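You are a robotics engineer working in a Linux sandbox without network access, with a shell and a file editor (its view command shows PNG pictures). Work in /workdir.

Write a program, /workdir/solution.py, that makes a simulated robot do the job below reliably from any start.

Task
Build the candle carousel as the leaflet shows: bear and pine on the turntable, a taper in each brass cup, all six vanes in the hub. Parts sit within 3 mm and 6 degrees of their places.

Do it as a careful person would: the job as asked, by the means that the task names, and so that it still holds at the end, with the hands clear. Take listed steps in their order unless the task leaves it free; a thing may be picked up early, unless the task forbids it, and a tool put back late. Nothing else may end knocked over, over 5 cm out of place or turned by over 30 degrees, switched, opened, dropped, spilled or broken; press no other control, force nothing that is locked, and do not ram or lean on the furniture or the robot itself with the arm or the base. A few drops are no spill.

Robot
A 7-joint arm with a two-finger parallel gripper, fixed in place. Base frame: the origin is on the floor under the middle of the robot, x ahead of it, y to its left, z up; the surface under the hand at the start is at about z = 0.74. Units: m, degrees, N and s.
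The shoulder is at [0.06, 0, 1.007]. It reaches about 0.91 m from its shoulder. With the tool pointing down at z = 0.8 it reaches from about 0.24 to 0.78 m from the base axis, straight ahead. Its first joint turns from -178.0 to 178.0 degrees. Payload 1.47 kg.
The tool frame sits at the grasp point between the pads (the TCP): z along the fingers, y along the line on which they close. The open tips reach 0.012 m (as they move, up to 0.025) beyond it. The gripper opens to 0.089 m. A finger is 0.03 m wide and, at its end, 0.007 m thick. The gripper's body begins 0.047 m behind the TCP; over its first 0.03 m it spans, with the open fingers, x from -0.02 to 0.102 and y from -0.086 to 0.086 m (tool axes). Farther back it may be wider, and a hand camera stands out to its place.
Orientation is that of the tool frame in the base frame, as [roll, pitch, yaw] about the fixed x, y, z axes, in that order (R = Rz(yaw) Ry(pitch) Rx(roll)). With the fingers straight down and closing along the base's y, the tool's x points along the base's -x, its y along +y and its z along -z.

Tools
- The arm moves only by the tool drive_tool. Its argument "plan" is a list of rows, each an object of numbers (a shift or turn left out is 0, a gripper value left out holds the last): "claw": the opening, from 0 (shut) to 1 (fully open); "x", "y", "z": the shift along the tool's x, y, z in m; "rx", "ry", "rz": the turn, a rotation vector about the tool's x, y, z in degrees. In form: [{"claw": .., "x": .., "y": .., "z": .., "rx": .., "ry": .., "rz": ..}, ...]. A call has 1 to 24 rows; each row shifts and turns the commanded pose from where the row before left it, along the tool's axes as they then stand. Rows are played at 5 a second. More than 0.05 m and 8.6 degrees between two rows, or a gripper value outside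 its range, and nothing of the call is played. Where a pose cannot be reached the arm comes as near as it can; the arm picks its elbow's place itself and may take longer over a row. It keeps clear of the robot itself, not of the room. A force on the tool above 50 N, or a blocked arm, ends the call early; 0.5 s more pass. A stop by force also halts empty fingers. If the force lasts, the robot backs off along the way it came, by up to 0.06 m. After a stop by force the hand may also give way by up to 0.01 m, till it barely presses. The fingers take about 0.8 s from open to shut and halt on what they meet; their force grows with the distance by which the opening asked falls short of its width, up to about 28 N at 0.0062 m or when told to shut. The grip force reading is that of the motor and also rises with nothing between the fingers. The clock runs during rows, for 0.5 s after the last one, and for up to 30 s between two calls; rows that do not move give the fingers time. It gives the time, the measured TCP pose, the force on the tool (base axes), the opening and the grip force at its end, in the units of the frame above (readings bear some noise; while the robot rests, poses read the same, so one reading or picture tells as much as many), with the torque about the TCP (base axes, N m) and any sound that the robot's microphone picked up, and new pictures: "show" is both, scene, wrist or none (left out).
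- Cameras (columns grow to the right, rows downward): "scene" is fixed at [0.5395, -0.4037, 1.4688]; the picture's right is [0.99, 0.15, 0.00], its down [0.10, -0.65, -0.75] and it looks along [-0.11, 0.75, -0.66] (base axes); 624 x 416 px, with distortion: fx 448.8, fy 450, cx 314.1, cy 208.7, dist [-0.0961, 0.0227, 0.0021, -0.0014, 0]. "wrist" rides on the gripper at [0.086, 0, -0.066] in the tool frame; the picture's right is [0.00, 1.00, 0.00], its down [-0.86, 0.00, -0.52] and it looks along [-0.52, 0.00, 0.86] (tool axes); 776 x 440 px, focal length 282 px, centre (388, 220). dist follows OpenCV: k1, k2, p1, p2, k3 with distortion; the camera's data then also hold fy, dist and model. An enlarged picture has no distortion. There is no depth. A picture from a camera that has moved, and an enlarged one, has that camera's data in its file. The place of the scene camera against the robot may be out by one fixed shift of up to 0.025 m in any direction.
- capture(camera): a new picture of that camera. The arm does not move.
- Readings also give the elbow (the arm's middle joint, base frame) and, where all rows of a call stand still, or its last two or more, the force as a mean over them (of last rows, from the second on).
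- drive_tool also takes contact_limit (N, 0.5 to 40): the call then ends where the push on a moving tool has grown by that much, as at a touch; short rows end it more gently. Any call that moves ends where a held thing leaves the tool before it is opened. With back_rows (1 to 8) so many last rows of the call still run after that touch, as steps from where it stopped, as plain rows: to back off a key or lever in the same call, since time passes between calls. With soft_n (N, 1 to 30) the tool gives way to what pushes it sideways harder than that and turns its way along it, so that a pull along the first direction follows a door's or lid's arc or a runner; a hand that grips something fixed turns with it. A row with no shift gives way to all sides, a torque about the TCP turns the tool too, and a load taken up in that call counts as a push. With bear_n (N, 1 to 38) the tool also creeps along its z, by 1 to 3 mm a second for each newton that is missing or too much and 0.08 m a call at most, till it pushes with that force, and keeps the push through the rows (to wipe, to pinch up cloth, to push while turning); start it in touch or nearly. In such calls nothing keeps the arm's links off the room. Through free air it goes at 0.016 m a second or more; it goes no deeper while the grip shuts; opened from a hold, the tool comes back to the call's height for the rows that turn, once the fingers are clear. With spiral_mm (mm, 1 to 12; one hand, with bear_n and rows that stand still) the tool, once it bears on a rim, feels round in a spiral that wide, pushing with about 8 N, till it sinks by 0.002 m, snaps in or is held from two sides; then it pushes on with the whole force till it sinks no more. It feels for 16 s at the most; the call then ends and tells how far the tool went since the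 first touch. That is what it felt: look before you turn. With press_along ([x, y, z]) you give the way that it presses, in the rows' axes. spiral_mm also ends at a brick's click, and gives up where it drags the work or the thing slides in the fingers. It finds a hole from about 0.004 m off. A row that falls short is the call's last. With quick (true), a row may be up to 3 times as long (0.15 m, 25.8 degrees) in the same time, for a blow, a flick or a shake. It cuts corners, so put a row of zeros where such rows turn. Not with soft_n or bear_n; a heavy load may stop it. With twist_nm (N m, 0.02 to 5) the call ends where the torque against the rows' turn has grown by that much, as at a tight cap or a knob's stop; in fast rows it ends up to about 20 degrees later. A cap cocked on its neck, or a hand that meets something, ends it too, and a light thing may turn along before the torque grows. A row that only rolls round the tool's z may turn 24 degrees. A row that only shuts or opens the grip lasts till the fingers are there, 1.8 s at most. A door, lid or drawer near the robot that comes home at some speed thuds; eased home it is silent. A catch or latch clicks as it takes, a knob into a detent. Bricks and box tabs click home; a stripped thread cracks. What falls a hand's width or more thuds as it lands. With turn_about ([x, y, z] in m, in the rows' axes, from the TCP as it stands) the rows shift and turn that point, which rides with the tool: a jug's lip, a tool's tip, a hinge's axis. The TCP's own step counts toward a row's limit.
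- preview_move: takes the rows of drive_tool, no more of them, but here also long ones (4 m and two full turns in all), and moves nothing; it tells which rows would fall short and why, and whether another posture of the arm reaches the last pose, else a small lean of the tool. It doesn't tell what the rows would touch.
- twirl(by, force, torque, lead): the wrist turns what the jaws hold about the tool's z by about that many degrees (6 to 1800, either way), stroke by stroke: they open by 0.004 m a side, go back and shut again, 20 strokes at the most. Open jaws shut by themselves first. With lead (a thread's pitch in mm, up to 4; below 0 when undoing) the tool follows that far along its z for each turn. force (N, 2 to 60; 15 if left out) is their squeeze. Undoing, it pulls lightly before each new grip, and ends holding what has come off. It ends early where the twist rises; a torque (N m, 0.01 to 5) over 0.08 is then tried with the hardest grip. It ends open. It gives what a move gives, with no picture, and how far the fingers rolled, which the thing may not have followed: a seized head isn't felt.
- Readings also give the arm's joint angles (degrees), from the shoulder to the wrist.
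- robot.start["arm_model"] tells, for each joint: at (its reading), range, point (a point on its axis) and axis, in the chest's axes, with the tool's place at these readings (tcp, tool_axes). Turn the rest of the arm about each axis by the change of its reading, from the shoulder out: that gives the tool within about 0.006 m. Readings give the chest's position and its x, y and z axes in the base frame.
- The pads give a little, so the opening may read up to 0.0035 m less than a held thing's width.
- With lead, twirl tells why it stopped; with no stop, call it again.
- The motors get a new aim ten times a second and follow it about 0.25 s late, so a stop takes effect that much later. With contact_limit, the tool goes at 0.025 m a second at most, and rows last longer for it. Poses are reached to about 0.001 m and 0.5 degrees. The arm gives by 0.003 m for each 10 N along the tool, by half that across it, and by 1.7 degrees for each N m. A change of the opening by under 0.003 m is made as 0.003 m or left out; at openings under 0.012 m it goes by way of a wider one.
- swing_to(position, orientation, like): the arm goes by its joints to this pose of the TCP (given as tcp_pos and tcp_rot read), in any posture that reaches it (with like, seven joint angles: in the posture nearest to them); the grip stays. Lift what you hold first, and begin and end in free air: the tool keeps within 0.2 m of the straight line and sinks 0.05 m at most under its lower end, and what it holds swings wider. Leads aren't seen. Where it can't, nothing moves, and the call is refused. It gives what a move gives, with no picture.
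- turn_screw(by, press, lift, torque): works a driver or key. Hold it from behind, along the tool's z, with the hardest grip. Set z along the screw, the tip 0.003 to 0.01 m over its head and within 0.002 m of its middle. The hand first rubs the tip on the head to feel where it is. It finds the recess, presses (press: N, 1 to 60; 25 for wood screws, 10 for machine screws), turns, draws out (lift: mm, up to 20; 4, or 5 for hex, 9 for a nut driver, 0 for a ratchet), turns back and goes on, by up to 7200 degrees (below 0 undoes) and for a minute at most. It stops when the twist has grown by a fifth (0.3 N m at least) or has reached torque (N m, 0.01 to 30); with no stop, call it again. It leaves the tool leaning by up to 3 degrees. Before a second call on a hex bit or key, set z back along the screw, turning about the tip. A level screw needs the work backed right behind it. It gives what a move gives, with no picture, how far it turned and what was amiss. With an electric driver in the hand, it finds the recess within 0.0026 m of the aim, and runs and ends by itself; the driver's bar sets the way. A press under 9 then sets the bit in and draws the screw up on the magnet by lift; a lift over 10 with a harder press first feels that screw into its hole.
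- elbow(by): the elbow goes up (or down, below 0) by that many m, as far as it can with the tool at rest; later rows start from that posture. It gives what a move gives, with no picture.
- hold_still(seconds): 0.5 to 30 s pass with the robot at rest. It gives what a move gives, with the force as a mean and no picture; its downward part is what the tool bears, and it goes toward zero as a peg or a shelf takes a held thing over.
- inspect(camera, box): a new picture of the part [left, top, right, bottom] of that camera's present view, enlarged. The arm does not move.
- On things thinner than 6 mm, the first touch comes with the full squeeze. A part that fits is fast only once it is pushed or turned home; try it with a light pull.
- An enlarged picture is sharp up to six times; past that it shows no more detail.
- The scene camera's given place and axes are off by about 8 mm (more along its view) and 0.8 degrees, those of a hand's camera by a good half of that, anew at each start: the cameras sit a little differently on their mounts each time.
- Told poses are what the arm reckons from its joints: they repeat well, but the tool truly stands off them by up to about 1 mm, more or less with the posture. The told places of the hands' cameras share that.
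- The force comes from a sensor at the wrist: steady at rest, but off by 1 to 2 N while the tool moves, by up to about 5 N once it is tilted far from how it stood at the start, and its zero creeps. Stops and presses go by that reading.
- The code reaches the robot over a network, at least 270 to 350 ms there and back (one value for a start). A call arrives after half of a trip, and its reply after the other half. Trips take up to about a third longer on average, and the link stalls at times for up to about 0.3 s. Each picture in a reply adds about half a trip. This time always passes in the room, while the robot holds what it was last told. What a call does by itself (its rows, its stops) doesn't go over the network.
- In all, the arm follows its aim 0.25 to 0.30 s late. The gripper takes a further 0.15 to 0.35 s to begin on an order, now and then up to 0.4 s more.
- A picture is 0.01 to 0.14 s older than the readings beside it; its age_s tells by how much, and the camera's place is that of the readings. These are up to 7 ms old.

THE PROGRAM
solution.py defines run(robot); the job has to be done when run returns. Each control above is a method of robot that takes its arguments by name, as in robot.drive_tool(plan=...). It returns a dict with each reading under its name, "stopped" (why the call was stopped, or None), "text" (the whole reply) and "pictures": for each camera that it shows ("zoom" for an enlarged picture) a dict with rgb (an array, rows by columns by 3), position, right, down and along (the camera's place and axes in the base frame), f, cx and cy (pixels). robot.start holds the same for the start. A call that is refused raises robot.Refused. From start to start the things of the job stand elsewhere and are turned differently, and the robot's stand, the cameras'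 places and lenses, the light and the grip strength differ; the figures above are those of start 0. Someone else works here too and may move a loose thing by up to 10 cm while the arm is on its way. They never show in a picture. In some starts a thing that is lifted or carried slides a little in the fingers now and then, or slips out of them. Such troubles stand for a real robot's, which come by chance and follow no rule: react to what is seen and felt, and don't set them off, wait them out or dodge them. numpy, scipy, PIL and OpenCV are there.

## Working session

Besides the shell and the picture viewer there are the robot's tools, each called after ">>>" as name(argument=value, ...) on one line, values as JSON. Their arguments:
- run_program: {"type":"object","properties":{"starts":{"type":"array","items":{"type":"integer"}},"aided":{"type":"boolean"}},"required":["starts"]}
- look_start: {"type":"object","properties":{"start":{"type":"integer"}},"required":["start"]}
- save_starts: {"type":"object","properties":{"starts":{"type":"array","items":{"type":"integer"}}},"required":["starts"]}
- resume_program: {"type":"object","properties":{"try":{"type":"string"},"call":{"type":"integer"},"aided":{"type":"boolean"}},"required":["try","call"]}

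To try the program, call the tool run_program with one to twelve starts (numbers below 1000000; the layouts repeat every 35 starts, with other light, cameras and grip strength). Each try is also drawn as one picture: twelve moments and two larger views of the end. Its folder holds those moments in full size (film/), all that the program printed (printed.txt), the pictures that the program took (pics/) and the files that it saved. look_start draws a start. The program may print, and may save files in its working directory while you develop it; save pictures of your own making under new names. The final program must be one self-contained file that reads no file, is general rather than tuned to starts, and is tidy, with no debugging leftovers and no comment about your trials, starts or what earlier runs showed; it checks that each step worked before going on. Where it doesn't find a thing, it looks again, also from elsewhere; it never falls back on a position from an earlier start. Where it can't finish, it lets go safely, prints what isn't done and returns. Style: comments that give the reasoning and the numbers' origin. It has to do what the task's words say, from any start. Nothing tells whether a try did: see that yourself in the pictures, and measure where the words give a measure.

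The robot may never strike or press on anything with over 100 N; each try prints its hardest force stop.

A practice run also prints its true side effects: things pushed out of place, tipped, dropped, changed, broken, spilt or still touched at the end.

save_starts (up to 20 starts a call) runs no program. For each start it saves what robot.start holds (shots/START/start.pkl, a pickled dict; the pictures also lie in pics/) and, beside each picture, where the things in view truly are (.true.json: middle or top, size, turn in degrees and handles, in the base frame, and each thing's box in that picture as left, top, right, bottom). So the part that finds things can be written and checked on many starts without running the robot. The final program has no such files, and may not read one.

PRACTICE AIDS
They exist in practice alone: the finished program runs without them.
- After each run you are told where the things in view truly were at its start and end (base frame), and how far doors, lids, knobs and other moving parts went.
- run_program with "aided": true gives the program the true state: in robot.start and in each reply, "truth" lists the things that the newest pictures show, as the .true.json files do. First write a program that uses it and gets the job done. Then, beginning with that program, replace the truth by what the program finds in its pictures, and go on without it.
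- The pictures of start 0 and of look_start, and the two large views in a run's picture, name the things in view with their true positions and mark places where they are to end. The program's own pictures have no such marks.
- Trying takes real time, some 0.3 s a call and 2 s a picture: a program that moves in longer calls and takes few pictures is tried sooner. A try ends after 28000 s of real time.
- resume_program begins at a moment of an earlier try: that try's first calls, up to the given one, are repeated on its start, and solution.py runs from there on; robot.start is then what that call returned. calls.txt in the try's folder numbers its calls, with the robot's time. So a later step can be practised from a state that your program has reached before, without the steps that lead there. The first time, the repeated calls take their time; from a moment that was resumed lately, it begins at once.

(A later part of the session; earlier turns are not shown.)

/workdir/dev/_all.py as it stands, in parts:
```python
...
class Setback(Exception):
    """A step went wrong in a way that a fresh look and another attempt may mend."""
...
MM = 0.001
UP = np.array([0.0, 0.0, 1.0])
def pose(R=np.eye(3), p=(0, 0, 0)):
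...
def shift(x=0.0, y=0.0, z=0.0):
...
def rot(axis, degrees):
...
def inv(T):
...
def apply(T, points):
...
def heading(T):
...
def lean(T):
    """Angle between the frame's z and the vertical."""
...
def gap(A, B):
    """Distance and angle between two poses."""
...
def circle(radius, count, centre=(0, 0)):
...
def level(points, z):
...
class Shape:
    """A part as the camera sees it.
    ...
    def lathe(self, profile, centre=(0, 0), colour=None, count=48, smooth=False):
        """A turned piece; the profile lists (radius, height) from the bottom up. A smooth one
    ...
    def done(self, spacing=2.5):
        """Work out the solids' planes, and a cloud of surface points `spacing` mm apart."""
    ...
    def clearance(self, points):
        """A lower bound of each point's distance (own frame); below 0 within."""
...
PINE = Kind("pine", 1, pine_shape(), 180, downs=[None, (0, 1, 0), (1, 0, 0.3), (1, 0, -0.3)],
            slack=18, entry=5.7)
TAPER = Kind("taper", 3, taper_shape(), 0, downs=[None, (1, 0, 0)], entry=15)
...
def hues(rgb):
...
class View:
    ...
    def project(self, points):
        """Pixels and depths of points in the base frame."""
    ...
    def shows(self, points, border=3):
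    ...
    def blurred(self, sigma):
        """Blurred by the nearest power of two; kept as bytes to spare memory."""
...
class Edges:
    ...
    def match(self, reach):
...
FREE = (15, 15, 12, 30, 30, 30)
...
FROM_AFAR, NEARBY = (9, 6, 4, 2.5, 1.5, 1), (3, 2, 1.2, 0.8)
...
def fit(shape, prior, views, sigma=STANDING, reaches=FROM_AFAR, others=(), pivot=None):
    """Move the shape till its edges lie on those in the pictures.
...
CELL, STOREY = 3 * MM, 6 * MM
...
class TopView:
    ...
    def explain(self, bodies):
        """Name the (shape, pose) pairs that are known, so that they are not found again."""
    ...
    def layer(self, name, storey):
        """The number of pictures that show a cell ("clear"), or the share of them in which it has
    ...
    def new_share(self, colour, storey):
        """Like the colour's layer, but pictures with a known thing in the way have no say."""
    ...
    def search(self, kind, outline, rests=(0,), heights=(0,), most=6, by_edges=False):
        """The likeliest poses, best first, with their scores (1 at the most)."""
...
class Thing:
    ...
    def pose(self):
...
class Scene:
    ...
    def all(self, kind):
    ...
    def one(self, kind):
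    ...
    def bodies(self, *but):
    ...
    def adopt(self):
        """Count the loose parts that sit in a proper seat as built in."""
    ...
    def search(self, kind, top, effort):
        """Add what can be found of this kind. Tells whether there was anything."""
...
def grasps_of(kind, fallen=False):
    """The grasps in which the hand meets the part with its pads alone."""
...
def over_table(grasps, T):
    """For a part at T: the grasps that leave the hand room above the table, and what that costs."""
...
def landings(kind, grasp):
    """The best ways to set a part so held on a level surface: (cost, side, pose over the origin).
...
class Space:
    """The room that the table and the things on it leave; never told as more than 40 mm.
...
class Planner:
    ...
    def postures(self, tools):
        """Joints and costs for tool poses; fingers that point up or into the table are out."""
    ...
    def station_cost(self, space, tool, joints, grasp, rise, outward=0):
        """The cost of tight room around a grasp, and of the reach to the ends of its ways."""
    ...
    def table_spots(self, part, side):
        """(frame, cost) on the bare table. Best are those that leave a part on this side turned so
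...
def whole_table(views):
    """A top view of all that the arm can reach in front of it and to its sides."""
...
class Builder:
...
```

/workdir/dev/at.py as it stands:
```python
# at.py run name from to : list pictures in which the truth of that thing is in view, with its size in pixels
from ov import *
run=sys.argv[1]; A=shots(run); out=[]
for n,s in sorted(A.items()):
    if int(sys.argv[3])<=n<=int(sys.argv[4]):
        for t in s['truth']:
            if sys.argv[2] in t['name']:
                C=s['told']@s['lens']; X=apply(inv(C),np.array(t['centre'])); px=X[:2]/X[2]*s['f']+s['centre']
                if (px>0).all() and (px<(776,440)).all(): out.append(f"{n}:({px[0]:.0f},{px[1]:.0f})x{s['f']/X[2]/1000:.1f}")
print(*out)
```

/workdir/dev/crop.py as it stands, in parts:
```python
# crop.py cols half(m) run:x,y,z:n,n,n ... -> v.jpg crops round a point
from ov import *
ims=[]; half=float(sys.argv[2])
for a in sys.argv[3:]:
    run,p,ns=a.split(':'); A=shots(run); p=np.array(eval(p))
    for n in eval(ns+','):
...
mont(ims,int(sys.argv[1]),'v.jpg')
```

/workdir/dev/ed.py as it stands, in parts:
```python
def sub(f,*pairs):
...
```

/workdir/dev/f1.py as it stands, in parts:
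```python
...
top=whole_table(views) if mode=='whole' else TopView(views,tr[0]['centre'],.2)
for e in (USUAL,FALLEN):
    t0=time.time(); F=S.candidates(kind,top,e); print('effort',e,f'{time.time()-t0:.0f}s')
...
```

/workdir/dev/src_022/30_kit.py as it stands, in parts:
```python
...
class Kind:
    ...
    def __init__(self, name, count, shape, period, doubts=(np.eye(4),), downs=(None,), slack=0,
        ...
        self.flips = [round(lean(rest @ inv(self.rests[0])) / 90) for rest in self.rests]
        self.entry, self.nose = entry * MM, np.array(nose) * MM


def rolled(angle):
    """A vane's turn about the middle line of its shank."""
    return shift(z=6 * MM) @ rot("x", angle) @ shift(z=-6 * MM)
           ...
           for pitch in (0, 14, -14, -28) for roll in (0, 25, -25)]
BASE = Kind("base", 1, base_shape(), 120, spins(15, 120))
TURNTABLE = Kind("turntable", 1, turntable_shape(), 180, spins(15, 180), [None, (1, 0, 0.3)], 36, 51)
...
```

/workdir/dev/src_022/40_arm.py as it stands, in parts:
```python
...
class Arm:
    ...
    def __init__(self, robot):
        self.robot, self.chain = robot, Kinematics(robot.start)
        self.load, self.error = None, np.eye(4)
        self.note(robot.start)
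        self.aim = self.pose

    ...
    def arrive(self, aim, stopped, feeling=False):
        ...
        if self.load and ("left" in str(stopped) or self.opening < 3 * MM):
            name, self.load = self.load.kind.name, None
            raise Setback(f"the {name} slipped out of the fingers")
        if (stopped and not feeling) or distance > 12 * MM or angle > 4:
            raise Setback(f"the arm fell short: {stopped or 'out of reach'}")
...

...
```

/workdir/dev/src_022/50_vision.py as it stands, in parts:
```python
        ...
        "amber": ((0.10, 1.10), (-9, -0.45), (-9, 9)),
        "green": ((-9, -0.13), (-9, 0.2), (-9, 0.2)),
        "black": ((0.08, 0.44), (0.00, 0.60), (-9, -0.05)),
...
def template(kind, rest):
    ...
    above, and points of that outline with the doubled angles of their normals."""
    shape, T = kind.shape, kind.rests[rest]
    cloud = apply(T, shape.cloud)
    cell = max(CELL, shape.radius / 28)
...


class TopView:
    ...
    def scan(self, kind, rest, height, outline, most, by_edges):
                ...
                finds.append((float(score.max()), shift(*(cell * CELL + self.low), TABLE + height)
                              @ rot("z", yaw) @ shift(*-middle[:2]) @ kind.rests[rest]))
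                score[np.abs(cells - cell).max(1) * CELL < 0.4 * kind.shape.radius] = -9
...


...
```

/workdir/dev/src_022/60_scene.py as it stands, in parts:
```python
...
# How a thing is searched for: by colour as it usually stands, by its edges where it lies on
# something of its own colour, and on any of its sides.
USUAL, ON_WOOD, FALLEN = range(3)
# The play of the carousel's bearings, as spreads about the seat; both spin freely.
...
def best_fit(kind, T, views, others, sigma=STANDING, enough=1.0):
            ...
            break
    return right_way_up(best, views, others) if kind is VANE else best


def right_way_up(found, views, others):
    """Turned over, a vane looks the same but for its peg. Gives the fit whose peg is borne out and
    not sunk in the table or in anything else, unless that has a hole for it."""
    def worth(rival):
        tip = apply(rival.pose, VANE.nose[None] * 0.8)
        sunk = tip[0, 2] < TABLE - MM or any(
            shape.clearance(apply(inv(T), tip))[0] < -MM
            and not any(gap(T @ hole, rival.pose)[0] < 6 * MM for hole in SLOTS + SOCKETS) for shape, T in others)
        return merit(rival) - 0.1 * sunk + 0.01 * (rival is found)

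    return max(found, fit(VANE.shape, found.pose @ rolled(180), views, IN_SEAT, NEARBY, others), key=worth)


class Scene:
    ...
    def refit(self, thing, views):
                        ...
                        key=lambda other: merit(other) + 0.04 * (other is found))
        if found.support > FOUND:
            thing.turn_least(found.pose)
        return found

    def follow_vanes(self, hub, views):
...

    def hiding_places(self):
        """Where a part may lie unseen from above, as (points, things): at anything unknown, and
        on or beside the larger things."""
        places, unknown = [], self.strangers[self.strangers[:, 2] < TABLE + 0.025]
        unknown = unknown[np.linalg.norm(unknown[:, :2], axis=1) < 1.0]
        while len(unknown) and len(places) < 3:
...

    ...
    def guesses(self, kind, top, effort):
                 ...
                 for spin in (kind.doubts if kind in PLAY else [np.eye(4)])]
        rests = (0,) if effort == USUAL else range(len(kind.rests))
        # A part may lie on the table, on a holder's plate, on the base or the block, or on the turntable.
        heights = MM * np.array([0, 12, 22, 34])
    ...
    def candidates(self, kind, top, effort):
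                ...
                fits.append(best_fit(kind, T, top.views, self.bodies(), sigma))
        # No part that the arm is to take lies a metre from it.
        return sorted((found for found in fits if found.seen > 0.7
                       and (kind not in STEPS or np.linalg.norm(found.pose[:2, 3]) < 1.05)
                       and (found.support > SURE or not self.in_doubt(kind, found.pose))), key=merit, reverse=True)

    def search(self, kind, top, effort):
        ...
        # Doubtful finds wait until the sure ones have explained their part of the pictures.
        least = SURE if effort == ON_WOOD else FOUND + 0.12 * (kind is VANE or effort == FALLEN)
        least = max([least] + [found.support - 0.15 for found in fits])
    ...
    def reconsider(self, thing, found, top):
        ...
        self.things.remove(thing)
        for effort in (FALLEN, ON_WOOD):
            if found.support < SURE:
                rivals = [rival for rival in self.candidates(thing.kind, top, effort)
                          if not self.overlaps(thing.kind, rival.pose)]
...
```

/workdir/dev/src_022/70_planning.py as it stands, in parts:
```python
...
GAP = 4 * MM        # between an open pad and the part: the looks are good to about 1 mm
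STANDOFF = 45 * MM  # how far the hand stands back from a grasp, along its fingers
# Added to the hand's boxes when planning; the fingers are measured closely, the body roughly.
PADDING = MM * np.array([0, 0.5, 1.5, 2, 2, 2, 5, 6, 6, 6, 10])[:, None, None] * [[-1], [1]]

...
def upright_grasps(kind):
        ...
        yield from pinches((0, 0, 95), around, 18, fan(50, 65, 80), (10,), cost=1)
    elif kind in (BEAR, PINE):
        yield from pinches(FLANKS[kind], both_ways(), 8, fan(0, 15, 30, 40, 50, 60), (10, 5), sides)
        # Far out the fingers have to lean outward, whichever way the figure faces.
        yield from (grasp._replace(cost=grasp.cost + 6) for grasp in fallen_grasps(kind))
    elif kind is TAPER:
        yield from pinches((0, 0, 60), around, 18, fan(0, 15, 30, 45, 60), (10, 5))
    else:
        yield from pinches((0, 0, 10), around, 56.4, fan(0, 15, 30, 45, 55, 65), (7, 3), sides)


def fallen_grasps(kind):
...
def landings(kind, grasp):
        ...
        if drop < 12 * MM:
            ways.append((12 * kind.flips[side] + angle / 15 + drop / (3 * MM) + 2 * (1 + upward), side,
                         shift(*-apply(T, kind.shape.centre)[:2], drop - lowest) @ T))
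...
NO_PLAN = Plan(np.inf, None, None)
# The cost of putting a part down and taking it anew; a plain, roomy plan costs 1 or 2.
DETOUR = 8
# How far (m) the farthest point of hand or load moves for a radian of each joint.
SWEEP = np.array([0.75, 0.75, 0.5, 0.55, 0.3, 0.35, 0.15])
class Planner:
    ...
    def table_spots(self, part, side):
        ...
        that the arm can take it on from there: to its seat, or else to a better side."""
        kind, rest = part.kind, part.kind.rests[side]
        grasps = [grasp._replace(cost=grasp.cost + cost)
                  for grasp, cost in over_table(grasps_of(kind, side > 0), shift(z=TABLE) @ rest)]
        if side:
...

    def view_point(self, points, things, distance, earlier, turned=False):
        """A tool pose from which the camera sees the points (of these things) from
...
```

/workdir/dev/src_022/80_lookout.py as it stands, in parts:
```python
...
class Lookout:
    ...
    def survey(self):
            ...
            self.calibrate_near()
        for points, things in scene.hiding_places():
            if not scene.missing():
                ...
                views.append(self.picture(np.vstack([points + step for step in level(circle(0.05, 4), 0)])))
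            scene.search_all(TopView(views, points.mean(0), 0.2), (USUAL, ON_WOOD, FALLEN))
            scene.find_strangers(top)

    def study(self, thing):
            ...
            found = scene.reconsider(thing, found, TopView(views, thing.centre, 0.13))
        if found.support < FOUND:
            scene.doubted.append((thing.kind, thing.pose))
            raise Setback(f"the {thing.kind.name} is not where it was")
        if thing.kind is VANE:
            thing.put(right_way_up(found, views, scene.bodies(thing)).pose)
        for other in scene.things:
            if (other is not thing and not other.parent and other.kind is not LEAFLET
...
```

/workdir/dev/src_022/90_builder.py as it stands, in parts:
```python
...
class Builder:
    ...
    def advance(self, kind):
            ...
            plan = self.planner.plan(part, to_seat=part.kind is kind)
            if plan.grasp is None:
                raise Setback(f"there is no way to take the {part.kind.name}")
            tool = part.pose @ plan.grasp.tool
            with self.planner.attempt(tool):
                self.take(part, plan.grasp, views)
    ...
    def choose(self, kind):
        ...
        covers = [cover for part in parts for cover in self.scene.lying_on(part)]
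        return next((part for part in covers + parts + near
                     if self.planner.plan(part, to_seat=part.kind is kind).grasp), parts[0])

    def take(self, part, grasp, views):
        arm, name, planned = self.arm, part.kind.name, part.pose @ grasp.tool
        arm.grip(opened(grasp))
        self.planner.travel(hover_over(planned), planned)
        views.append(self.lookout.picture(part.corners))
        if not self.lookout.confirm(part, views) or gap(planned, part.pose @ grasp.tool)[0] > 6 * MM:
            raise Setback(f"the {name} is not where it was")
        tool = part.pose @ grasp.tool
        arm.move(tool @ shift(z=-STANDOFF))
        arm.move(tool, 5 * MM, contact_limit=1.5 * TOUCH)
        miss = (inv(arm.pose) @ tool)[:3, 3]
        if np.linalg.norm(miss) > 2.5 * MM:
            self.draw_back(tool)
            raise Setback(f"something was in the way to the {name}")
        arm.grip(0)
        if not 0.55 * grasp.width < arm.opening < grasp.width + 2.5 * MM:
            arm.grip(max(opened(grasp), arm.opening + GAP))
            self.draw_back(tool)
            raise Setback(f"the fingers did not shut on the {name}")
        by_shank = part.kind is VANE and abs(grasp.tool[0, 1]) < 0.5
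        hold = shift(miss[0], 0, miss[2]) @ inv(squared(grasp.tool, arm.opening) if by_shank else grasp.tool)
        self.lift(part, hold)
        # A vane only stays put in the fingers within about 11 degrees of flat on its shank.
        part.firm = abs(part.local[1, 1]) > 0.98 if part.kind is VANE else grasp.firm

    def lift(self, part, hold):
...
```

View /workdir/dev/v.jpg

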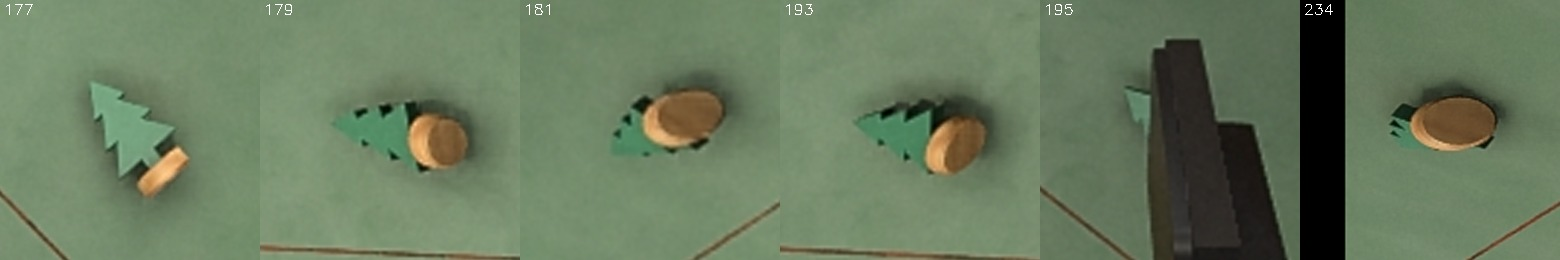

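```bash
cd /workdir; dev/py - <<'EOF'
from ov import *
for run,T,ns in (('022_start194',shift(.2052,.6134,.7562)@pose(Rotation.from_euler('xyz',[-120.9,75.7,1],degrees=True).as_matrix()),(177,179,181,193,247,249,251)),):
    A=shots(run)
    for n in ns:
        v=view_of(run,A[n]); P=apply(T,[(0,0,.03),(0,0,.04),(.005,0,.025)])
        if v.shows(P).all():
            px=v.project(P)[0].round().astype(int); im=v.blurred(1); print(n,np.round(100*(hues(im[px[:,1],px[:,0]])-v.lens.table_hue)).tolist(),'table',np.round(100*(hues(im[px[0,1]+25,px[0,0]])-v.lens.table_hue)).tolist())
    print(v.lens.table_hue)
    S=scene_of(A[195]); S.adopt(); top=whole_table([view_of(run,A[n]) for n in range(177,196,2)]); top.explain(S.bodies())
    c=((np.array([.185,.641])-top.low)/CELL).astype(int)
    for st in (1,2): print((top.new_share('green',st)[c[0]-9:c[0]+10:2,c[1]-9:c[1]+10:2]*9).round().astype(int)); print(top.layer('clear',st)[c[0],c[1]])
EOF
```

```text
177 [[-12.0, 1.0, 31.0], [-13.0, 0.0, 31.0], [-10.0, 2.0, 29.0]] table [5.0, 0.0, -3.0]
179 [[-31.0, -5.0, 16.0], [-30.0, -6.0, 17.0], [37.0, -15.0, 24.0]] table [5.0, 2.0, 22.0]
181 [[43.0, -18.0, 32.0], [-30.0, -8.0, 11.0], [50.0, -29.0, -31.0]] table [2.0, 0.0, 20.0]
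193 [[-35.0, -7.0, 10.0], [-34.0, -6.0, 11.0], [-2.0, -42.0, -106.0]] table [4.0, 1.0, 17.0]
247 [[-17.0, -1.0, 31.0], [-17.0, -0.0, 30.0], [-11.0, 2.0, 25.0]] table [5.0, 2.0, 20.0]
249 [[-26.0, -11.0, 13.0], [-32.0, -6.0, 16.0], [52.0, -26.0, 16.0]] table [3.0, -0.0, 22.0]
251 [[46.0, -18.0, 13.0], [20.0, -12.0, 25.0], [48.0, -23.0, -28.0]] table [2.0, -0.0, 20.0]
[-0.2 -0.2  4.8]
[[0 0 0 0 0 0 0 0 0 0]
 [0 0 0 0 0 0 0 0 1 0]
 [0 0 0 0 0 1 5 4 4 0]
 [0 0 0 4 4 3 5 4 4 0]
 [0 0 0 4 3 3 4 6 1 0]
 [0 0 0 1 4 4 5 3 0 0]
 [0 0 0 0 3 4 3 0 0 0]
 [0 0 0 0 3 4 2 0 0 0]
 [0 0 0 0 0 0 0 0 0 0]
 [0 0 0 0 0 0 0 0 0 0]]
4.0
[[0 0 0 0 0 0 0 0 0 0]
 [0 0 0 0 0 0 0 0 0 0]
 [0 0 0 0 0 0 1 2 1 0]
 [0 0 0 0 4 6 5 5 2 0]
 [0 0 3 4 3 5 5 8 0 0]
 [0 0 0 4 3 5 5 3 0 0]
 [0 0 0 1 4 4 6 0 0 0]
 [0 0 0 0 5 5 0 0 0 0]
 [0 0 0 0 4 1 0 0 0 0]
 [0 0 0 0 0 0 0 0 0 0]]
4.0
```

```bash
cd /workdir; export OMP_NUM_THREADS=1; cat > dev/f2.py <<'EOF'
from ov import *
import re
FL=shift(z=.039)@rot('x',180)@shift(z=-.039)
for run in sorted(glob.glob('/workdir/runs/02[12]*')):
    run=os.path.basename(run); L=open(f'/workdir/runs/{run}/log.txt').read().split('\n'); A=None; cnt=0
    for i,l in enumerate(L):
        if l.startswith('  study taper') and cnt<3:
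            ns=[]
            for m in L[i+1:]:
                if 'inspect' in m: ns.append(int(m.split()[0][1:]))
                if 'refit taper' in m and len(ns)>=4: break
            if not re.search(r'tilt (\d\d+)/',m): continue
            A=A or shots(run); s=A[ns[-1]]; S=scene_of(s); p=np.array(eval(re.search(r'\[.*?\]',l).group()))/1e3
            t=min(S.all(TAPER),key=lambda t:np.linalg.norm(t.pose[:3,3]-p)); V=[view_of(run,A[n]) for n in ns]; cnt+=1
            f=fit(TAPER.shape,t.pose,V,FREE,NEARBY,S.bodies(t)); g=fit(TAPER.shape,f.pose@FL,V,FREE,NEARBY,S.bodies(t))
            print(run,ns[-1],*[f"| s{x.support:.2f} {versus(TAPER,x.pose@shift(z=-.003),s['truth'])[:24]}" for x in (f,g)])
EOF
dev/py f2.py
```

```text
021_start176 294 | s0.82 d[-1.   0.5 -0.1] yaw -0 | s0.67 d[ 3.5  4.9 -0.2] yaw -0
021_start176 319 | s0.77 d[-0.3  0.6 -0.2] yaw -0 | s0.68 d[-7.2  2.  -0.2] yaw -0
021_start188 590 | s0.59 d[-5.5  4.8 -0.4] yaw 0  | s0.71 d[-0.5 -0.1 -0.4] yaw -0
021_start190 388 | s0.83 d[ 0.7 -0.5  1. ] yaw 0  | s0.76 d[-0.1  5.8  1.5] yaw -0
022_start195 363 | s0.40 d[494.1 352.4 -57.9] yaw | s0.40 d[494.  359.9 -57.9] yaw
022_start195 404 | s0.44 d[493.3 431.6 -57. ] yaw | s0.44 d[492.6 424.  -56.1] yaw
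022_start195 444 | s0.39 d[493.6 431.3 -57.7] yaw | s0.43 d[491.3 423.9 -54.5] yaw
022_start197 408 | s0.72 d[-0.7  0.7  1.2] yaw -0 | s0.57 d[4.3 4.8 0.6] yaw 0 til
022_start197 455 | s0.70 d[-0.1 -0.1  1.4] yaw -0 | s0.58 d[5.2 4.8 1.1] yaw -0 ti
022_start197 493 | s0.71 d[-0.2  0.1  1.5] yaw 0  | s0.59 d[4.8 4.7 1.3] yaw -0 ti
022_start203 370 | s0.73 d[ 1.  -2.1  0.7] yaw 0  | s0.65 d[ 4.3 -6.4 -0.2] yaw -0
022_start203 461 | s0.80 d[ 0.1 -0.9 -0.2] yaw 0  | s0.71 d[ 4.3 -6.8 -0.1] yaw -0
022_start203 553 | s0.79 d[ 0.3 -1.1  0.1] yaw -0 | s0.66 d[ 4.5 -6.8  0. ] yaw -0
022_start211 316 | s0.83 d[ 3.4 -5.9 -0.2] yaw -0 | s0.86 d[-1.1 -0.1 -0.1] yaw -0
022_start211 936 | s0.69 d[-0.3 -0.8  0. ] yaw -0 | s0.54 d[ 6.1  0.  -0.1] yaw 0 
022_start211 960 | s0.79 d[-1.3 -0.   0. ] yaw 0  | s0.68 d[0.3 7.2 0. ] yaw -0 ti
```

```bash
cd /workdir; grep -h "reconsider" runs/0{19,20,21,22}*/log.txt | sed 's/  */ /g; s/\[ /[/' | python3 -c "
import sys,re,collections
D=collections.defaultdict(list)
for l in sys.stdin:
    m=re.match(r' reconsider (.*) (\d\.\d\d)->(\d\.\d\d) TRUTH d\[(.*?)\]',l)
    if m:
        d=max(abs(float(x)) for x in m[4].split()); D[m[1],'true' if d<4 else 'WRONG'].append(float(m[3]))
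for k,v in sorted(D.items()): print(k,len(v),sorted(v)[:14] if k[1]=='true' else sorted(v)[::-1][:22])
"; dev/py at.py 022_start195 taper 298 330 >/dev/null; dev/py crop.py 4 0.09 022_start195:.965,.332,.746:359,360,362,363
```

```text
('bear', 'true') 6 [0.4, 0.51, 0.59, 0.61, 0.63, 0.63]
('hub', 'true') 1 [0.32]
('pine', 'true') 17 [0.53, 0.54, 0.57, 0.58, 0.6, 0.61, 0.61, 0.61, 0.61, 0.61, 0.62, 0.62, 0.62, 0.63]
('taper', 'WRONG') 9 [0.65, 0.65, 0.64, 0.63, 0.59, 0.46, 0.42, 0.42, 0.42]
('taper', 'true') 11 [0.58, 0.61, 0.61, 0.62, 0.65, 0.66, 0.71, 0.71, 0.77, 0.81, 0.83]
('turntable', 'true') 4 [0.64, 0.65, 0.65, 0.78]
('vane', 'WRONG') 5 [0.5, 0.33, 0.33, 0.3, 0.28]
('vane', 'true') 1 [0.59]
```

View /workdir/dev/v.jpg

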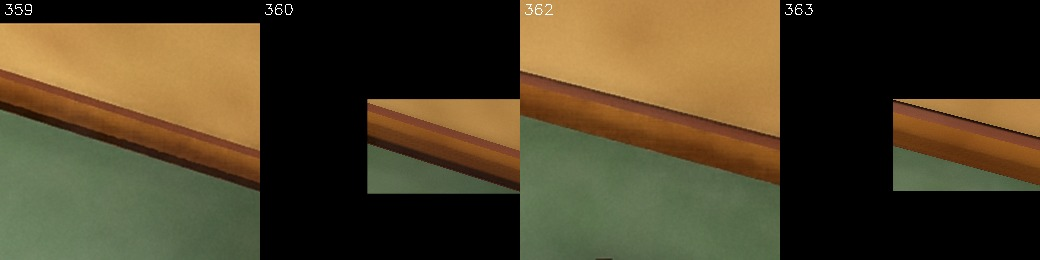

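```bash
cd /workdir; export OMP_NUM_THREADS=1; cat > dev/rb.py <<'EOF'
from ov import *
def builder_at(run,n):
    A=shots(run); s=A[max(k for k in A if k<=n)]
    st=pickle.load(open(f"/workdir/shots/{int(run.split('start')[1])%35}/start.pkl",'rb')); st.setdefault('stopped',None)
    class R: start=st
    B=Builder(R); S=scene_of(s); B.scene.things,B.scene.outline,B.scene.strangers=S.things,S.outline,S.strangers; B.scene.adopt(); B.arm.joints=s['joints']
    return B
EOF
dev/py - <<'EOF'
from rb import *
B=builder_at('022_start196',368); P=B.planner; part=B.scene.one(PINE); print(part.pose[:3,3],eul(part.pose))
G=[g for g,_ in over_table(grasps_of(PINE,True),part.pose)]
for g in G:
    L=landings(PINE,g)
    if L and L[0][1]==0:
        T=part.pose@g.tool; j,c=P.postures(T[None]); print((g.tool[:3,3]*1e3).round(),eul(g.tool).round(),f'cost {g.cost:.1f} land {L[0][0]:.1f} tilt {180-lean(T):.0f} post {c[0]:.1f}',np.degrees(j[0]).round(), c[0]<99 and P.station_cost(Space(B.scene,part),T,j[0],g,.046))
print([(np.round(f[:2,3],2).tolist(),round(heading(f)),round(c,1)) for f,c in P.table_spots(part,1)][:26])
EOF
```

```text
[0.6 0.1 0.8] [-99.9  11.1 -42.8]
[ -0. -24.  15.] [180. -75.  90.] cost 0.7 land 3.1 tilt 27 post 0.1 [ 17.  48.  -0.  77.  -3.  82. -31.] 1.852230892825085
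[ -0. -22.  18.] [-90. -90.   0.] cost 0.3 land 4.0 tilt 15 post 0.0 [ 14.  37.   0.  96.   4.  61. -36.] 1.914417261073702
[ -0. -22.  28.] [-90. -90.   0.] cost 0.7 land 2.6 tilt 15 post 0.0 [ 15.  39.   0.  93.   4.  62. -35.] inf
[  0. -23.  27.] [180.  45. -90.] cost 0.7 land 1.4 tilt 56 post inf [ 27.  84. -19.  23.  -1. 124. 143.] False
[([0.58, 0.16], 0, np.float64(0.6)), ([0.58, 0.16], 30, np.float64(0.6)), ([0.58, 0.16], 60, np.float64(0.7)), ([0.58, 0.16], 90, np.float64(2.0)), ([0.58, 0.16], 120, np.float64(8.5)), ([0.58, 0.16], 150, np.float64(8.5)), ([0.58, 0.16], 180, np.float64(1.5)), ([0.58, 0.16], -150, np.float64(8.5)), ([0.58, 0.16], -120, np.float64(8.5)), ([0.58, 0.16], -90, np.float64(8.5)), ([0.58, 0.16], -60, np.float64(8.5)), ([0.58, 0.16], -30, np.float64(0.5)), ([0.02, 0.58], 0, np.float64(0.9)), ([0.02, 0.58], 30, np.float64(8.7)), ([0.02, 0.58], 60, np.float64(8.7)), ([0.02, 0.58], 90, np.float64(1.5)), ([0.02, 0.58], 120, np.float64(1.8)), ([0.02, 0.58], 150, np.float64(1.6)), ([0.02, 0.58], 180, np.float64(1.3)), ([0.02, 0.58], -150, np.float64(8.7)), ([0.02, 0.58], -120, np.float64(8.7)), ([0.02, 0.58], -90, np.float64(1.0)), ([0.02, 0.58], -60, np.float64(0.9)), ([0.02, 0.58], -30, np.float64(0.8)), ([0.18, 0.38], 0, np.float64(9.1)), ([0.18, 0.38], 30, np.float64(1.1))]<sys>:0: UserWarning: Gimbal lock detected. Setting third angle to zero since it is not possible to uniquely determine all angles.
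```

```bash
cd /workdir; dev/py - <<'EOF'
from ed import sub
sub('src/50_vision.py','''"green": ((-9, -0.13), (-9, 0.2), (-9, 0.2)),''','''"green": ((-9, -0.11), (-9, 0.2), (-9, 0.6)),''',
'''    shape, T = kind.shape, kind.rests[rest]
''','''    shape, T = kind.shape, kind.attitudes[rest]
''','''@ shift(*-middle[:2]) @ kind.rests[rest]))''','''@ shift(*-middle[:2]) @ kind.attitudes[rest]))''')
sub('src/30_kit.py','''        self.entry, self.nose = entry * MM, np.array(nose) * MM
''','''        self.entry, self.nose = entry * MM, np.array(nose) * MM
        # Propped on something it may lean any way. These are close enough together for a fit.
        askew = [rot("y", angle) @ spin for angle in range(25, 180, 26) for spin in spins(45, period or 1)]
        self.attitudes = self.rests + [shift(z=-apply(T, shape.corners)[:, 2].min()) @ T for T in askew]
''',
'''BASE = Kind("base"''','''# The taper's point, and the turn about the middle of its straight part that swaps its ends.
POINT = Shape("amber").lathe([(4, 79), (3, 83)]).done(1.5)
END_FOR_END = shift(z=78 * MM) @ rot("x", 180)
BASE = Kind("base"''')
sub('src/60_scene.py',
'''# something of its own colour, and on any of its sides.
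USUAL, ON_WOOD, FALLEN = range(3)''','''# something of its own colour, on any of its sides, and leaning any way.
USUAL, ON_WOOD, FALLEN, ASKEW = range(4)''',
'''    return right_way_up(best, views, others) if kind is VANE else best


def right_way_up(found, views, others):
    """Turned over, a vane looks the same but for its peg. Gives the fit whose peg is borne out and
    not sunk in the table or in anything else, unless that has a hole for it."""
    def worth(rival):
        tip = apply(rival.pose, VANE.nose[None] * 0.8)
        sunk = tip[0, 2] < TABLE - MM or any(
            shape.clearance(apply(inv(T), tip))[0] < -MM
            and not any(gap(T @ hole, rival.pose)[0] < 6 * MM for hole in SLOTS + SOCKETS) for shape, T in others)
        return merit(rival) - 0.1 * sunk + 0.01 * (rival is found)

    return max(found, fit(VANE.shape, found.pose @ rolled(180), views, IN_SEAT, NEARBY, others), key=worth)
''','''    return right_way_round(kind, best, views, others)


def right_way_round(kind, found, views, others):
    """Turned over, a vane looks the same but for its peg, and a lying taper but for its point.
    Gives the fit in which that is borne out."""
    def sunk(T):
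        """Whether the peg lies in the table or in anything else that has no hole for it there."""
        tip = apply(T, VANE.nose[None] * 0.8)
        return tip[0, 2] < TABLE - MM or any(
            shape.clearance(apply(inv(other), tip))[0] < -MM
            and all(gap(other @ hole, T)[0] > 6 * MM for hole in SLOTS + SOCKETS) for shape, other in others)

    def worth(rival):
        sign = -0.1 * sunk(rival.pose) if kind is VANE else 0.2 * colour_share(views, POINT, rival.pose, others)
        return merit(rival) + sign + 0.01 * (rival is found)

    if kind is not VANE and (kind is not TAPER or lean(found.pose) < 15):
        return found
    twin = found.pose @ (rolled(180) if kind is VANE else END_FOR_END)
    return max(found, fit(kind.shape, twin, views, IN_SEAT, NEARBY, others), key=worth)
''',
'''    def hiding_places(self):
        """Where a part may lie unseen from above, as (points, things): at anything unknown, and
        on or beside the larger things."""
        places, unknown = [], self.strangers[self.strangers[:, 2] < TABLE + 0.025]
''','''    def hiding_places(self, slips):
        """Where a part may lie unseen from above, as (points, things): under the last of these places
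        where one slipped, at anything unknown, and on or beside the larger things."""
        places = [(level(circle(0.12, 12, slip[:2]), TABLE), []) for slip in slips[-1:]]
        unknown = self.strangers[self.strangers[:, 2] < TABLE + 0.025]
''',
'''        rests = (0,) if effort == USUAL else range(len(kind.rests))
''','''        rests = range(1 if effort == USUAL else len(kind.attitudes if effort == ASKEW else kind.rests))
''',
'''        # No part that the arm is to take lies a metre from it.
        return sorted((found for found in fits if found.seen > 0.7
                       and (kind not in STEPS or np.linalg.norm(found.pose[:2, 3]) < 1.05)
                       and (found.support > SURE or not self.in_doubt(kind, found.pose))), key=merit, reverse=True)
''','''        return sorted((found for found in fits if self.credible(kind, found)), key=merit, reverse=True)

    def credible(self, kind, found):
        """No part that the arm is to take lies a metre from it. The table's wooden rim has a part's
        colours, so a find there has to be sure, like one that a close look has already belied."""
        centre = apply(found.pose, kind.shape.centre)[:2]
        if found.seen < 0.7 or (kind in STEPS and np.linalg.norm(centre) > 1.05):
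            return False
        on_rim = kind in STEPS and beyond(self.outline, centre) > 0
        return found.support > SURE or not (on_rim or self.in_doubt(kind, found.pose))
''',
'''        least = SURE if effort == ON_WOOD else''','''        least = SURE if effort in (ON_WOOD, ASKEW) else''',
'''        for effort in (FALLEN, ON_WOOD):
            if found.support < SURE:
''','''        for effort, enough in ((FALLEN, SURE), (ON_WOOD, SURE), (ASKEW, FOUND + 0.1)):
            if found.support < enough:
''',
'''        if found.support > FOUND:
            thing.put(found.pose)
            self.things.append(thing)
        return found''','''        # From close by, a pale part shows more than half of its edges.
        if found.support > FOUND + 0.12 * (thing.kind in (VANE, TAPER)):
            thing.put(found.pose)
            self.things.append(thing)
        return found''')
sub('src/40_arm.py','''        self.load, self.error = None, np.eye(4)
''','''        self.load, self.error = None, np.eye(4)
        self.slips = []  # where parts have left the fingers
''','''            name, self.load = self.load.kind.name, None
''','''            name, self.load = self.load.kind.name, None
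            self.slips.append(self.pose[:3, 3])
''')
sub('src/80_lookout.py','''scene.hiding_places():''','''scene.hiding_places(self.arm.slips):''',
'''            scene.search_all(TopView(views, points.mean(0), 0.2), (USUAL, ON_WOOD, FALLEN))
''','''            efforts = (USUAL, ON_WOOD, FALLEN) + (() if first else (ASKEW,))
            scene.search_all(TopView(views, points.mean(0), 0.2), efforts)
''',
'''        if found.support < FOUND:
            scene.doubted.append((thing.kind, thing.pose))
            raise Setback(f"the {thing.kind.name} is not where it was")
        if thing.kind is VANE:
            thing.put(right_way_up(found, views, scene.bodies(thing)).pose)
''','''        if thing not in scene.things:
            scene.doubted.append((thing.kind, thing.pose))
            raise Setback(f"the {thing.kind.name} is not where it was")
        thing.turn_least(right_way_round(thing.kind, found, views, scene.bodies(thing)).pose)
''')
sub('src/70_planning.py',
'''    if kind in (BEAR, PINE):
        yield from pinches(FLANKS[kind], both_ways(), 8, pitches''','''    if kind is TAPER:
        # It rolls till it meets something, which may leave only one of its ends free.
        for height in (12, 36, 70):
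            yield from pinches((0, 0, height), around, 18, fan(70, 90, 110), (6, 2), (0, 10, -10), 1, False)
    if kind in (BEAR, PINE):
        yield from pinches(FLANKS[kind], both_ways(), 8, pitches''',
'''ways.append((12 * kind.flips[side]''','''ways.append((2 * DETOUR * kind.flips[side]''',
'''# The cost of putting a part down and taking it anew; a plain, roomy plan costs 1 or 2.
DETOUR = 8
''','',
'''STANDOFF = 45 * MM  # how far the hand stands back from a grasp, along its fingers
''','''STANDOFF = 45 * MM  # how far the hand stands back from a grasp, along its fingers
DETOUR = 8          # the cost of putting a part down and taking it anew; a roomy plan costs 1 or 2
''',
'''        kind, rest = part.kind, part.kind.rests[side]
''','''        kind, rest = part.kind, part.kind.rests[side]
        rest = shift(*-apply(rest, kind.shape.centre)[:2]) @ rest
''',
'''    def view_point(self,''','''    def stroke(self, part):
        """The shift along the table that draws a part best into the open, and runs it into nothing."""
        space, points = Space(self.scene, part), some(part.cloud, 200)

        def crowding(offset):
            centre = part.centre + offset
            return (np.clip(1 - space.tree.query(points + offset)[0] / 0.03, 0, 1).mean()
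                    + 5 * max(0, beyond(self.scene.outline, centre) + 0.08)
                    + 5 * max(0, abs(self.bearing(centre)[1] - 0.5) - 0.2))

        def depth(offset):
            return max(0, *(-shape.clearance(apply(inv(T), points + offset)).min()
                            for shape, T in self.scene.bodies(part)))

        offsets = [offset for length in (0.025, 0.045, 0.07) for offset in level(circle(length, 72), 0)]
        leeway = depth(0) + 1.5 * MM
        index, _ = cheapest(np.array([crowding(offset) + np.linalg.norm(offset) for offset in offsets]),
                            lambda k: 0 if all(depth(share * offsets[k]) < leeway
                                               for share in (1, 0.75, 0.5, 0.3, 0.15)) else np.inf, 300)
        return None if index is None or crowding(offsets[index]) >= crowding(0) else offsets[index]

    def press_point(self, part, stroke):
        """A tool pose that sets the shut fingertips on a part over its centre of mass, where pressing
        cannot tip it, with room for the hand all along the stroke."""
        space, cloud, tools = Space(self.scene, part), part.cloud, []
        middle = apply(part.pose, part.kind.shape.mass_centre)
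        apart = np.linalg.norm((cloud - middle)[:, :2], axis=1)
        top = np.r_[middle[:2], cloud[apart < apart.min() + 4 * MM, 2].max()]
        leans = [np.eye(4)] + [spin @ rot("y", tilt) @ inv(spin) for spin in spins(45, 360) for tilt in (20, 50)]
        pads = box_corners(hand_boxes(0)[:1]).reshape(-1, 3)
        for leaning, spin, aside in itertools.product(leans, spins(15, 360), fan(0, 4)):
            corners = apply(leaning @ spin @ DOWNWARD, pads + (0, aside * MM, 0))
            lowest = corners[corners[:, 2] < corners[:, 2].min() + 2 * MM].mean(0)
            tools.append(shift(*top - lowest) @ leaning @ spin @ DOWNWARD @ shift(y=aside * MM * 2))
        joints, costs = self.postures(np.array(tools))

        def extra(index):
            way = [shift(*share * stroke + up * UP) @ tools[index] for share, up
                   in ((0, 0), (0.25, 0), (0.5, 0), (0.75, 0), (1, 0), (0, 0.025), (0, 0.05), (1, 0.05))]
            room = min(space.for_hand(T, 0) for T in way)
            if room < MM:
                return np.inf
            postures, reach = self.chain.inverse(way, joints[index])
            if space.for_points(self.chain.link_spheres(postures).reshape(-1, 3), 0.06) < 0.01:
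                return np.inf
            return tightness(room) / 2 + posture_cost(postures, reach).max()

        index, _ = cheapest(costs - 6 * np.array(tools)[:, 2, 2] * -1 + 6, extra, 600)
        return None if index is None else tools[index]

    def view_point(self,''')
sub('src/90_builder.py',
'''            if plan.grasp is None:
                raise Setback(f"there is no way to take the {part.kind.name}")
''','''            if plan.grasp is None:
                self.drag(part, views)
                return False
''',
'''        return next((part for part in covers + parts + near
                     if self.planner.plan(part, to_seat=part.kind is kind).grasp), parts[0])
''','''        return next((part for part in covers + parts + near
                     if self.planner.plan(part, to_seat=part.kind is kind).grasp),
                    min(covers + parts, key=lambda part: bool(self.scene.host(part))))

    def drag(self, part, views):
        """Draw a part that leaves the pads no room into the open, with the fingertips pressed on it."""
        arm, name = self.arm, part.kind.name
        stroke = None if self.scene.host(part) else self.planner.stroke(part)
        tool = None if stroke is None else self.planner.press_point(part, stroke)
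        if tool is None:
            raise Setback(f"there is no way to take the {name}")
        arm.grip(0)
        with self.planner.attempt(tool):
            self.planner.travel(shift(z=0.05) @ tool, tool)
            before = part.centre
            views.append(self.lookout.picture(part.corners))
            if not self.lookout.confirm(part, views) or np.linalg.norm(part.centre - before) > 3 * MM:
                raise Setback(f"the {name} is not where it was")
            try:
                arm.move(shift(z=6 * MM) @ tool, 5 * MM, contact_limit=TOUCH)
                arm.move(shift(z=-3 * MM) @ tool, MM, contact_limit=TOUCH / 2)
                arm.move(shift(*stroke) @ arm.aim, 4 * MM, bear_n=TOUCH, press_along=(-tool[2, :3]).tolist())
            finally:
                arm.move(shift(z=0.05) @ arm.aim, 0.01)
        part.put(shift(*stroke) @ part.pose)
''',
'''        part.firm = abs(part.local[1, 1]) > 0.98 if part.kind is VANE else grasp.firm
''','''        part.firm = grasp.firm and (part.kind is not VANE or abs(part.local[1, 1]) > 0.98)
''')
sub('src/70_planning.py','''            corners = apply(leaning @ spin @ DOWNWARD, pads + (0, aside * MM, 0))
            lowest = corners[corners[:, 2] < corners[:, 2].min() + 2 * MM].mean(0)
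            tools.append(shift(*top - lowest) @ leaning @ spin @ DOWNWARD @ shift(y=aside * MM * 2))
        joints, costs = self.postures(np.array(tools))
''','''            corners = apply(leaning @ spin @ DOWNWARD, pads)
            lowest = corners[corners[:, 2] < corners[:, 2].min() + 2 * MM].mean(0)
            tools.append(shift(*top - lowest) @ leaning @ spin @ shift(y=aside * MM) @ DOWNWARD)
            # Flat on the part and over its middle, the tips hold it best.
            awkward.append(lean(leaning) / 10 + abs(aside) / 8)
        joints, costs = self.postures(np.array(tools))
''','''cheapest(costs - 6 * np.array(tools)[:, 2, 2] * -1 + 6, extra, 600)''','''cheapest(costs + awkward, extra, 600)''',
'''space, cloud, tools = Space(self.scene, part), part.cloud, []''','''space, cloud, tools, awkward = Space(self.scene, part), part.cloud, [], []''')
EOF
export OMP_NUM_THREADS=1; (dev/py f1.py 022_start194 pine whole 177 195; sed -i 's/for e in (USUAL,FALLEN):/for e in eval(os.environ.get("E","(0,2)")):/' dev/f1.py; E="(2,3)" dev/py f1.py 022_start204 turntable close 100 104;  E="(2,3)" dev/py f1.py 022_start204 turntable close 106 110) > dev/a.txt 2>&1 &
cd /workdir; export OMP_NUM_THREADS=1; dev/py - <<'EOF'
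from rb import *
for run,n in (('022_start197',460),('022_start203',871),('022_start203',370),('021_start188',590)):
    B=builder_at(run,n); P=B.planner
    for part in B.scene.loose(TAPER):
        if lean(part.pose)<30: continue
        t0=time.time(); pl=P.plan(part); t1=time.time(); s=P.stroke(part); t2=time.time(); T=None if s is None else P.press_point(part,s)
        print(run,(part.centre*1e3).round(),f'plan {pl.cost:.1f}',pl.grasp and (pl.grasp.tool[:3,3]*1e3).round(),pl.goal and round(lean(pl.goal.pose)),'stroke',s is not None and s*1e3,T is not None and (T[:3,3]*1e3,eul(T)),f'{t1-t0:.0f} {t2-t1:.0f} {time.time()-t2:.0f}s')
        for i in range(3):
            if s is None or P.plan(part).grasp: break
            part.put(shift(*s)@part.pose); s=P.stroke(part); print('   then',P.plan(part).cost,s is not None and s*1e3)
EOF
wait; cat dev/a.txt
```

```text
022_start197 [310. 343. 750.] plan inf None None stroke [57.3 40.2  0. ] (array([313.4, 346.3, 783.6]), array([180.,   0.,  45.])) 13 0 1s
   then 25.905807507134256 [57.3 40.2  0. ]
022_start203 [505. 242. 749.] plan inf None None stroke [20.5 14.3  0. ] (array([508.1, 237.7, 781.6]), array([180.,   0., -90.])) 3 0 1s
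   then 2.2286781711472754 [24.6  4.3  0. ]
022_start203 [505. 242. 749.] plan 32.1 [-25.   0.  14.] 90 stroke [20.5 14.3  0. ] (array([508.1, 237.7, 782.2]), array([180.,   0., -90.])) 5 0 1s
021_start188 [617. 241. 749.] plan 1.6 [-24.   6.  56.] 0 stroke [-34.5  28.9   0. ] (array([620.2, 237.1, 781.7]), array([-180.,    0.,  120.])) 1 0 0s
[177, 179, 181, 183, 185, 187, 189, 191, 193, 195] 10
([0.185, 0.641, 0.75], 40.0, 100)
effort 0 2s
   s0.20 seen2.6 d[ 12.1 -16.9  23.9] yaw 48 tilt 0/100 False
   s0.20 seen2.5 d[ 11.8 -17.3  23.9] yaw 16 tilt 0/100 False
   s0.19 seen2.8 d[ 10.9 -18.6  23.9] yaw -65 tilt 0/100 False
   s0.17 seen1.9 d[ 189.6 -273.9   57.5] yaw 6 tilt 0/100 False
effort 2 4s
   s0.17 seen1.9 d[ 189.6 -273.9   57.5] yaw 6 tilt 0/100 False
[100, 102, 104] 3
([0.26, 0.452, 0.858], -10.0, 36)
effort 2 1s
   s0.03 seen1.4 d[ 44.3 -62.8 -14.2] yaw -4 tilt 0/36 False
   s0.03 seen1.4 d[ 44.2 -62.8 -14.2] yaw -19 tilt 0/36 False
   s0.03 seen1.4 d[ 44.3 -62.8 -14.2] yaw 26 tilt 0/36 False
   s0.03 seen1.5 d[ 44.2 -62.8 -14.2] yaw 11 tilt 0/36 False
   s0.03 seen1.5 d[ 44.2 -62.8 -14.2] yaw -49 tilt 0/36 False
   s0.03 seen1.4 d[ 44.2 -62.8 -14.2] yaw -34 tilt 0/36 False
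effort 3 6s
   s0.03 seen1.4 d[ 44.3 -62.8 -14.2] yaw -4 tilt 0/36 False
   s0.03 seen1.4 d[ 44.2 -62.8 -14.2] yaw -19 tilt 0/36 False
   s0.03 seen1.4 d[ 44.3 -62.8 -14.2] yaw 26 tilt 0/36 False
   s0.03 seen1.5 d[ 44.2 -62.8 -14.2] yaw 11 tilt 0/36 False
   s0.03 seen1.5 d[ 44.2 -62.8 -14.2] yaw -49 tilt 0/36 False
   s0.03 seen1.4 d[ 44.2 -62.8 -14.2] yaw -34 tilt 0/36 False
[106, 108, 110] 3
([0.26, 0.453, 0.858], -17.0, 35)
effort 2 10s
   s0.16 seen2.4 d[-76.9  46.  -71.1] yaw -17 tilt 111/35 False
   s0.15 seen2.6 d[ 44.7 -63.9 -13.9] yaw -12 tilt 0/35 False
   s0.14 seen2.4 d[ 44.8 -63.8 -14.4] yaw 18 tilt 0/35 False
   s0.14 seen2.3 d[ 44.2 -63.9 -14.1] yaw -42 tilt 0/35 False
   s0.14 seen2.4 d[ 44.2 -63.5 -14.5] yaw 33 tilt 0/35 False
   s0.14 seen1.9 d[ -0.4 -21.7 -85.7] yaw -87 tilt 109/35 False
effort 3 31s
   s0.15 seen1.6 d[ 14.   -4.3 -42.1] yaw 86 tilt 129/35 False
   s0.15 seen2.6 d[ 44.7 -63.9 -13.9] yaw -12 tilt 0/35 False
   s0.15 seen1.6 d[ 11.4  -9.7 -54.4] yaw -67 tilt 126/35 False
   s0.15 seen1.4 d[  6.7 -32.5 -43.1] yaw -60 tilt 129/35 False
   s0.14 seen2.4 d[ 44.8 -63.8 -14.4] yaw 18 tilt 0/35 False
   s0.14 seen2.3 d[ 44.2 -63.9 -14.1] yaw -42 tilt 0/35 False
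```

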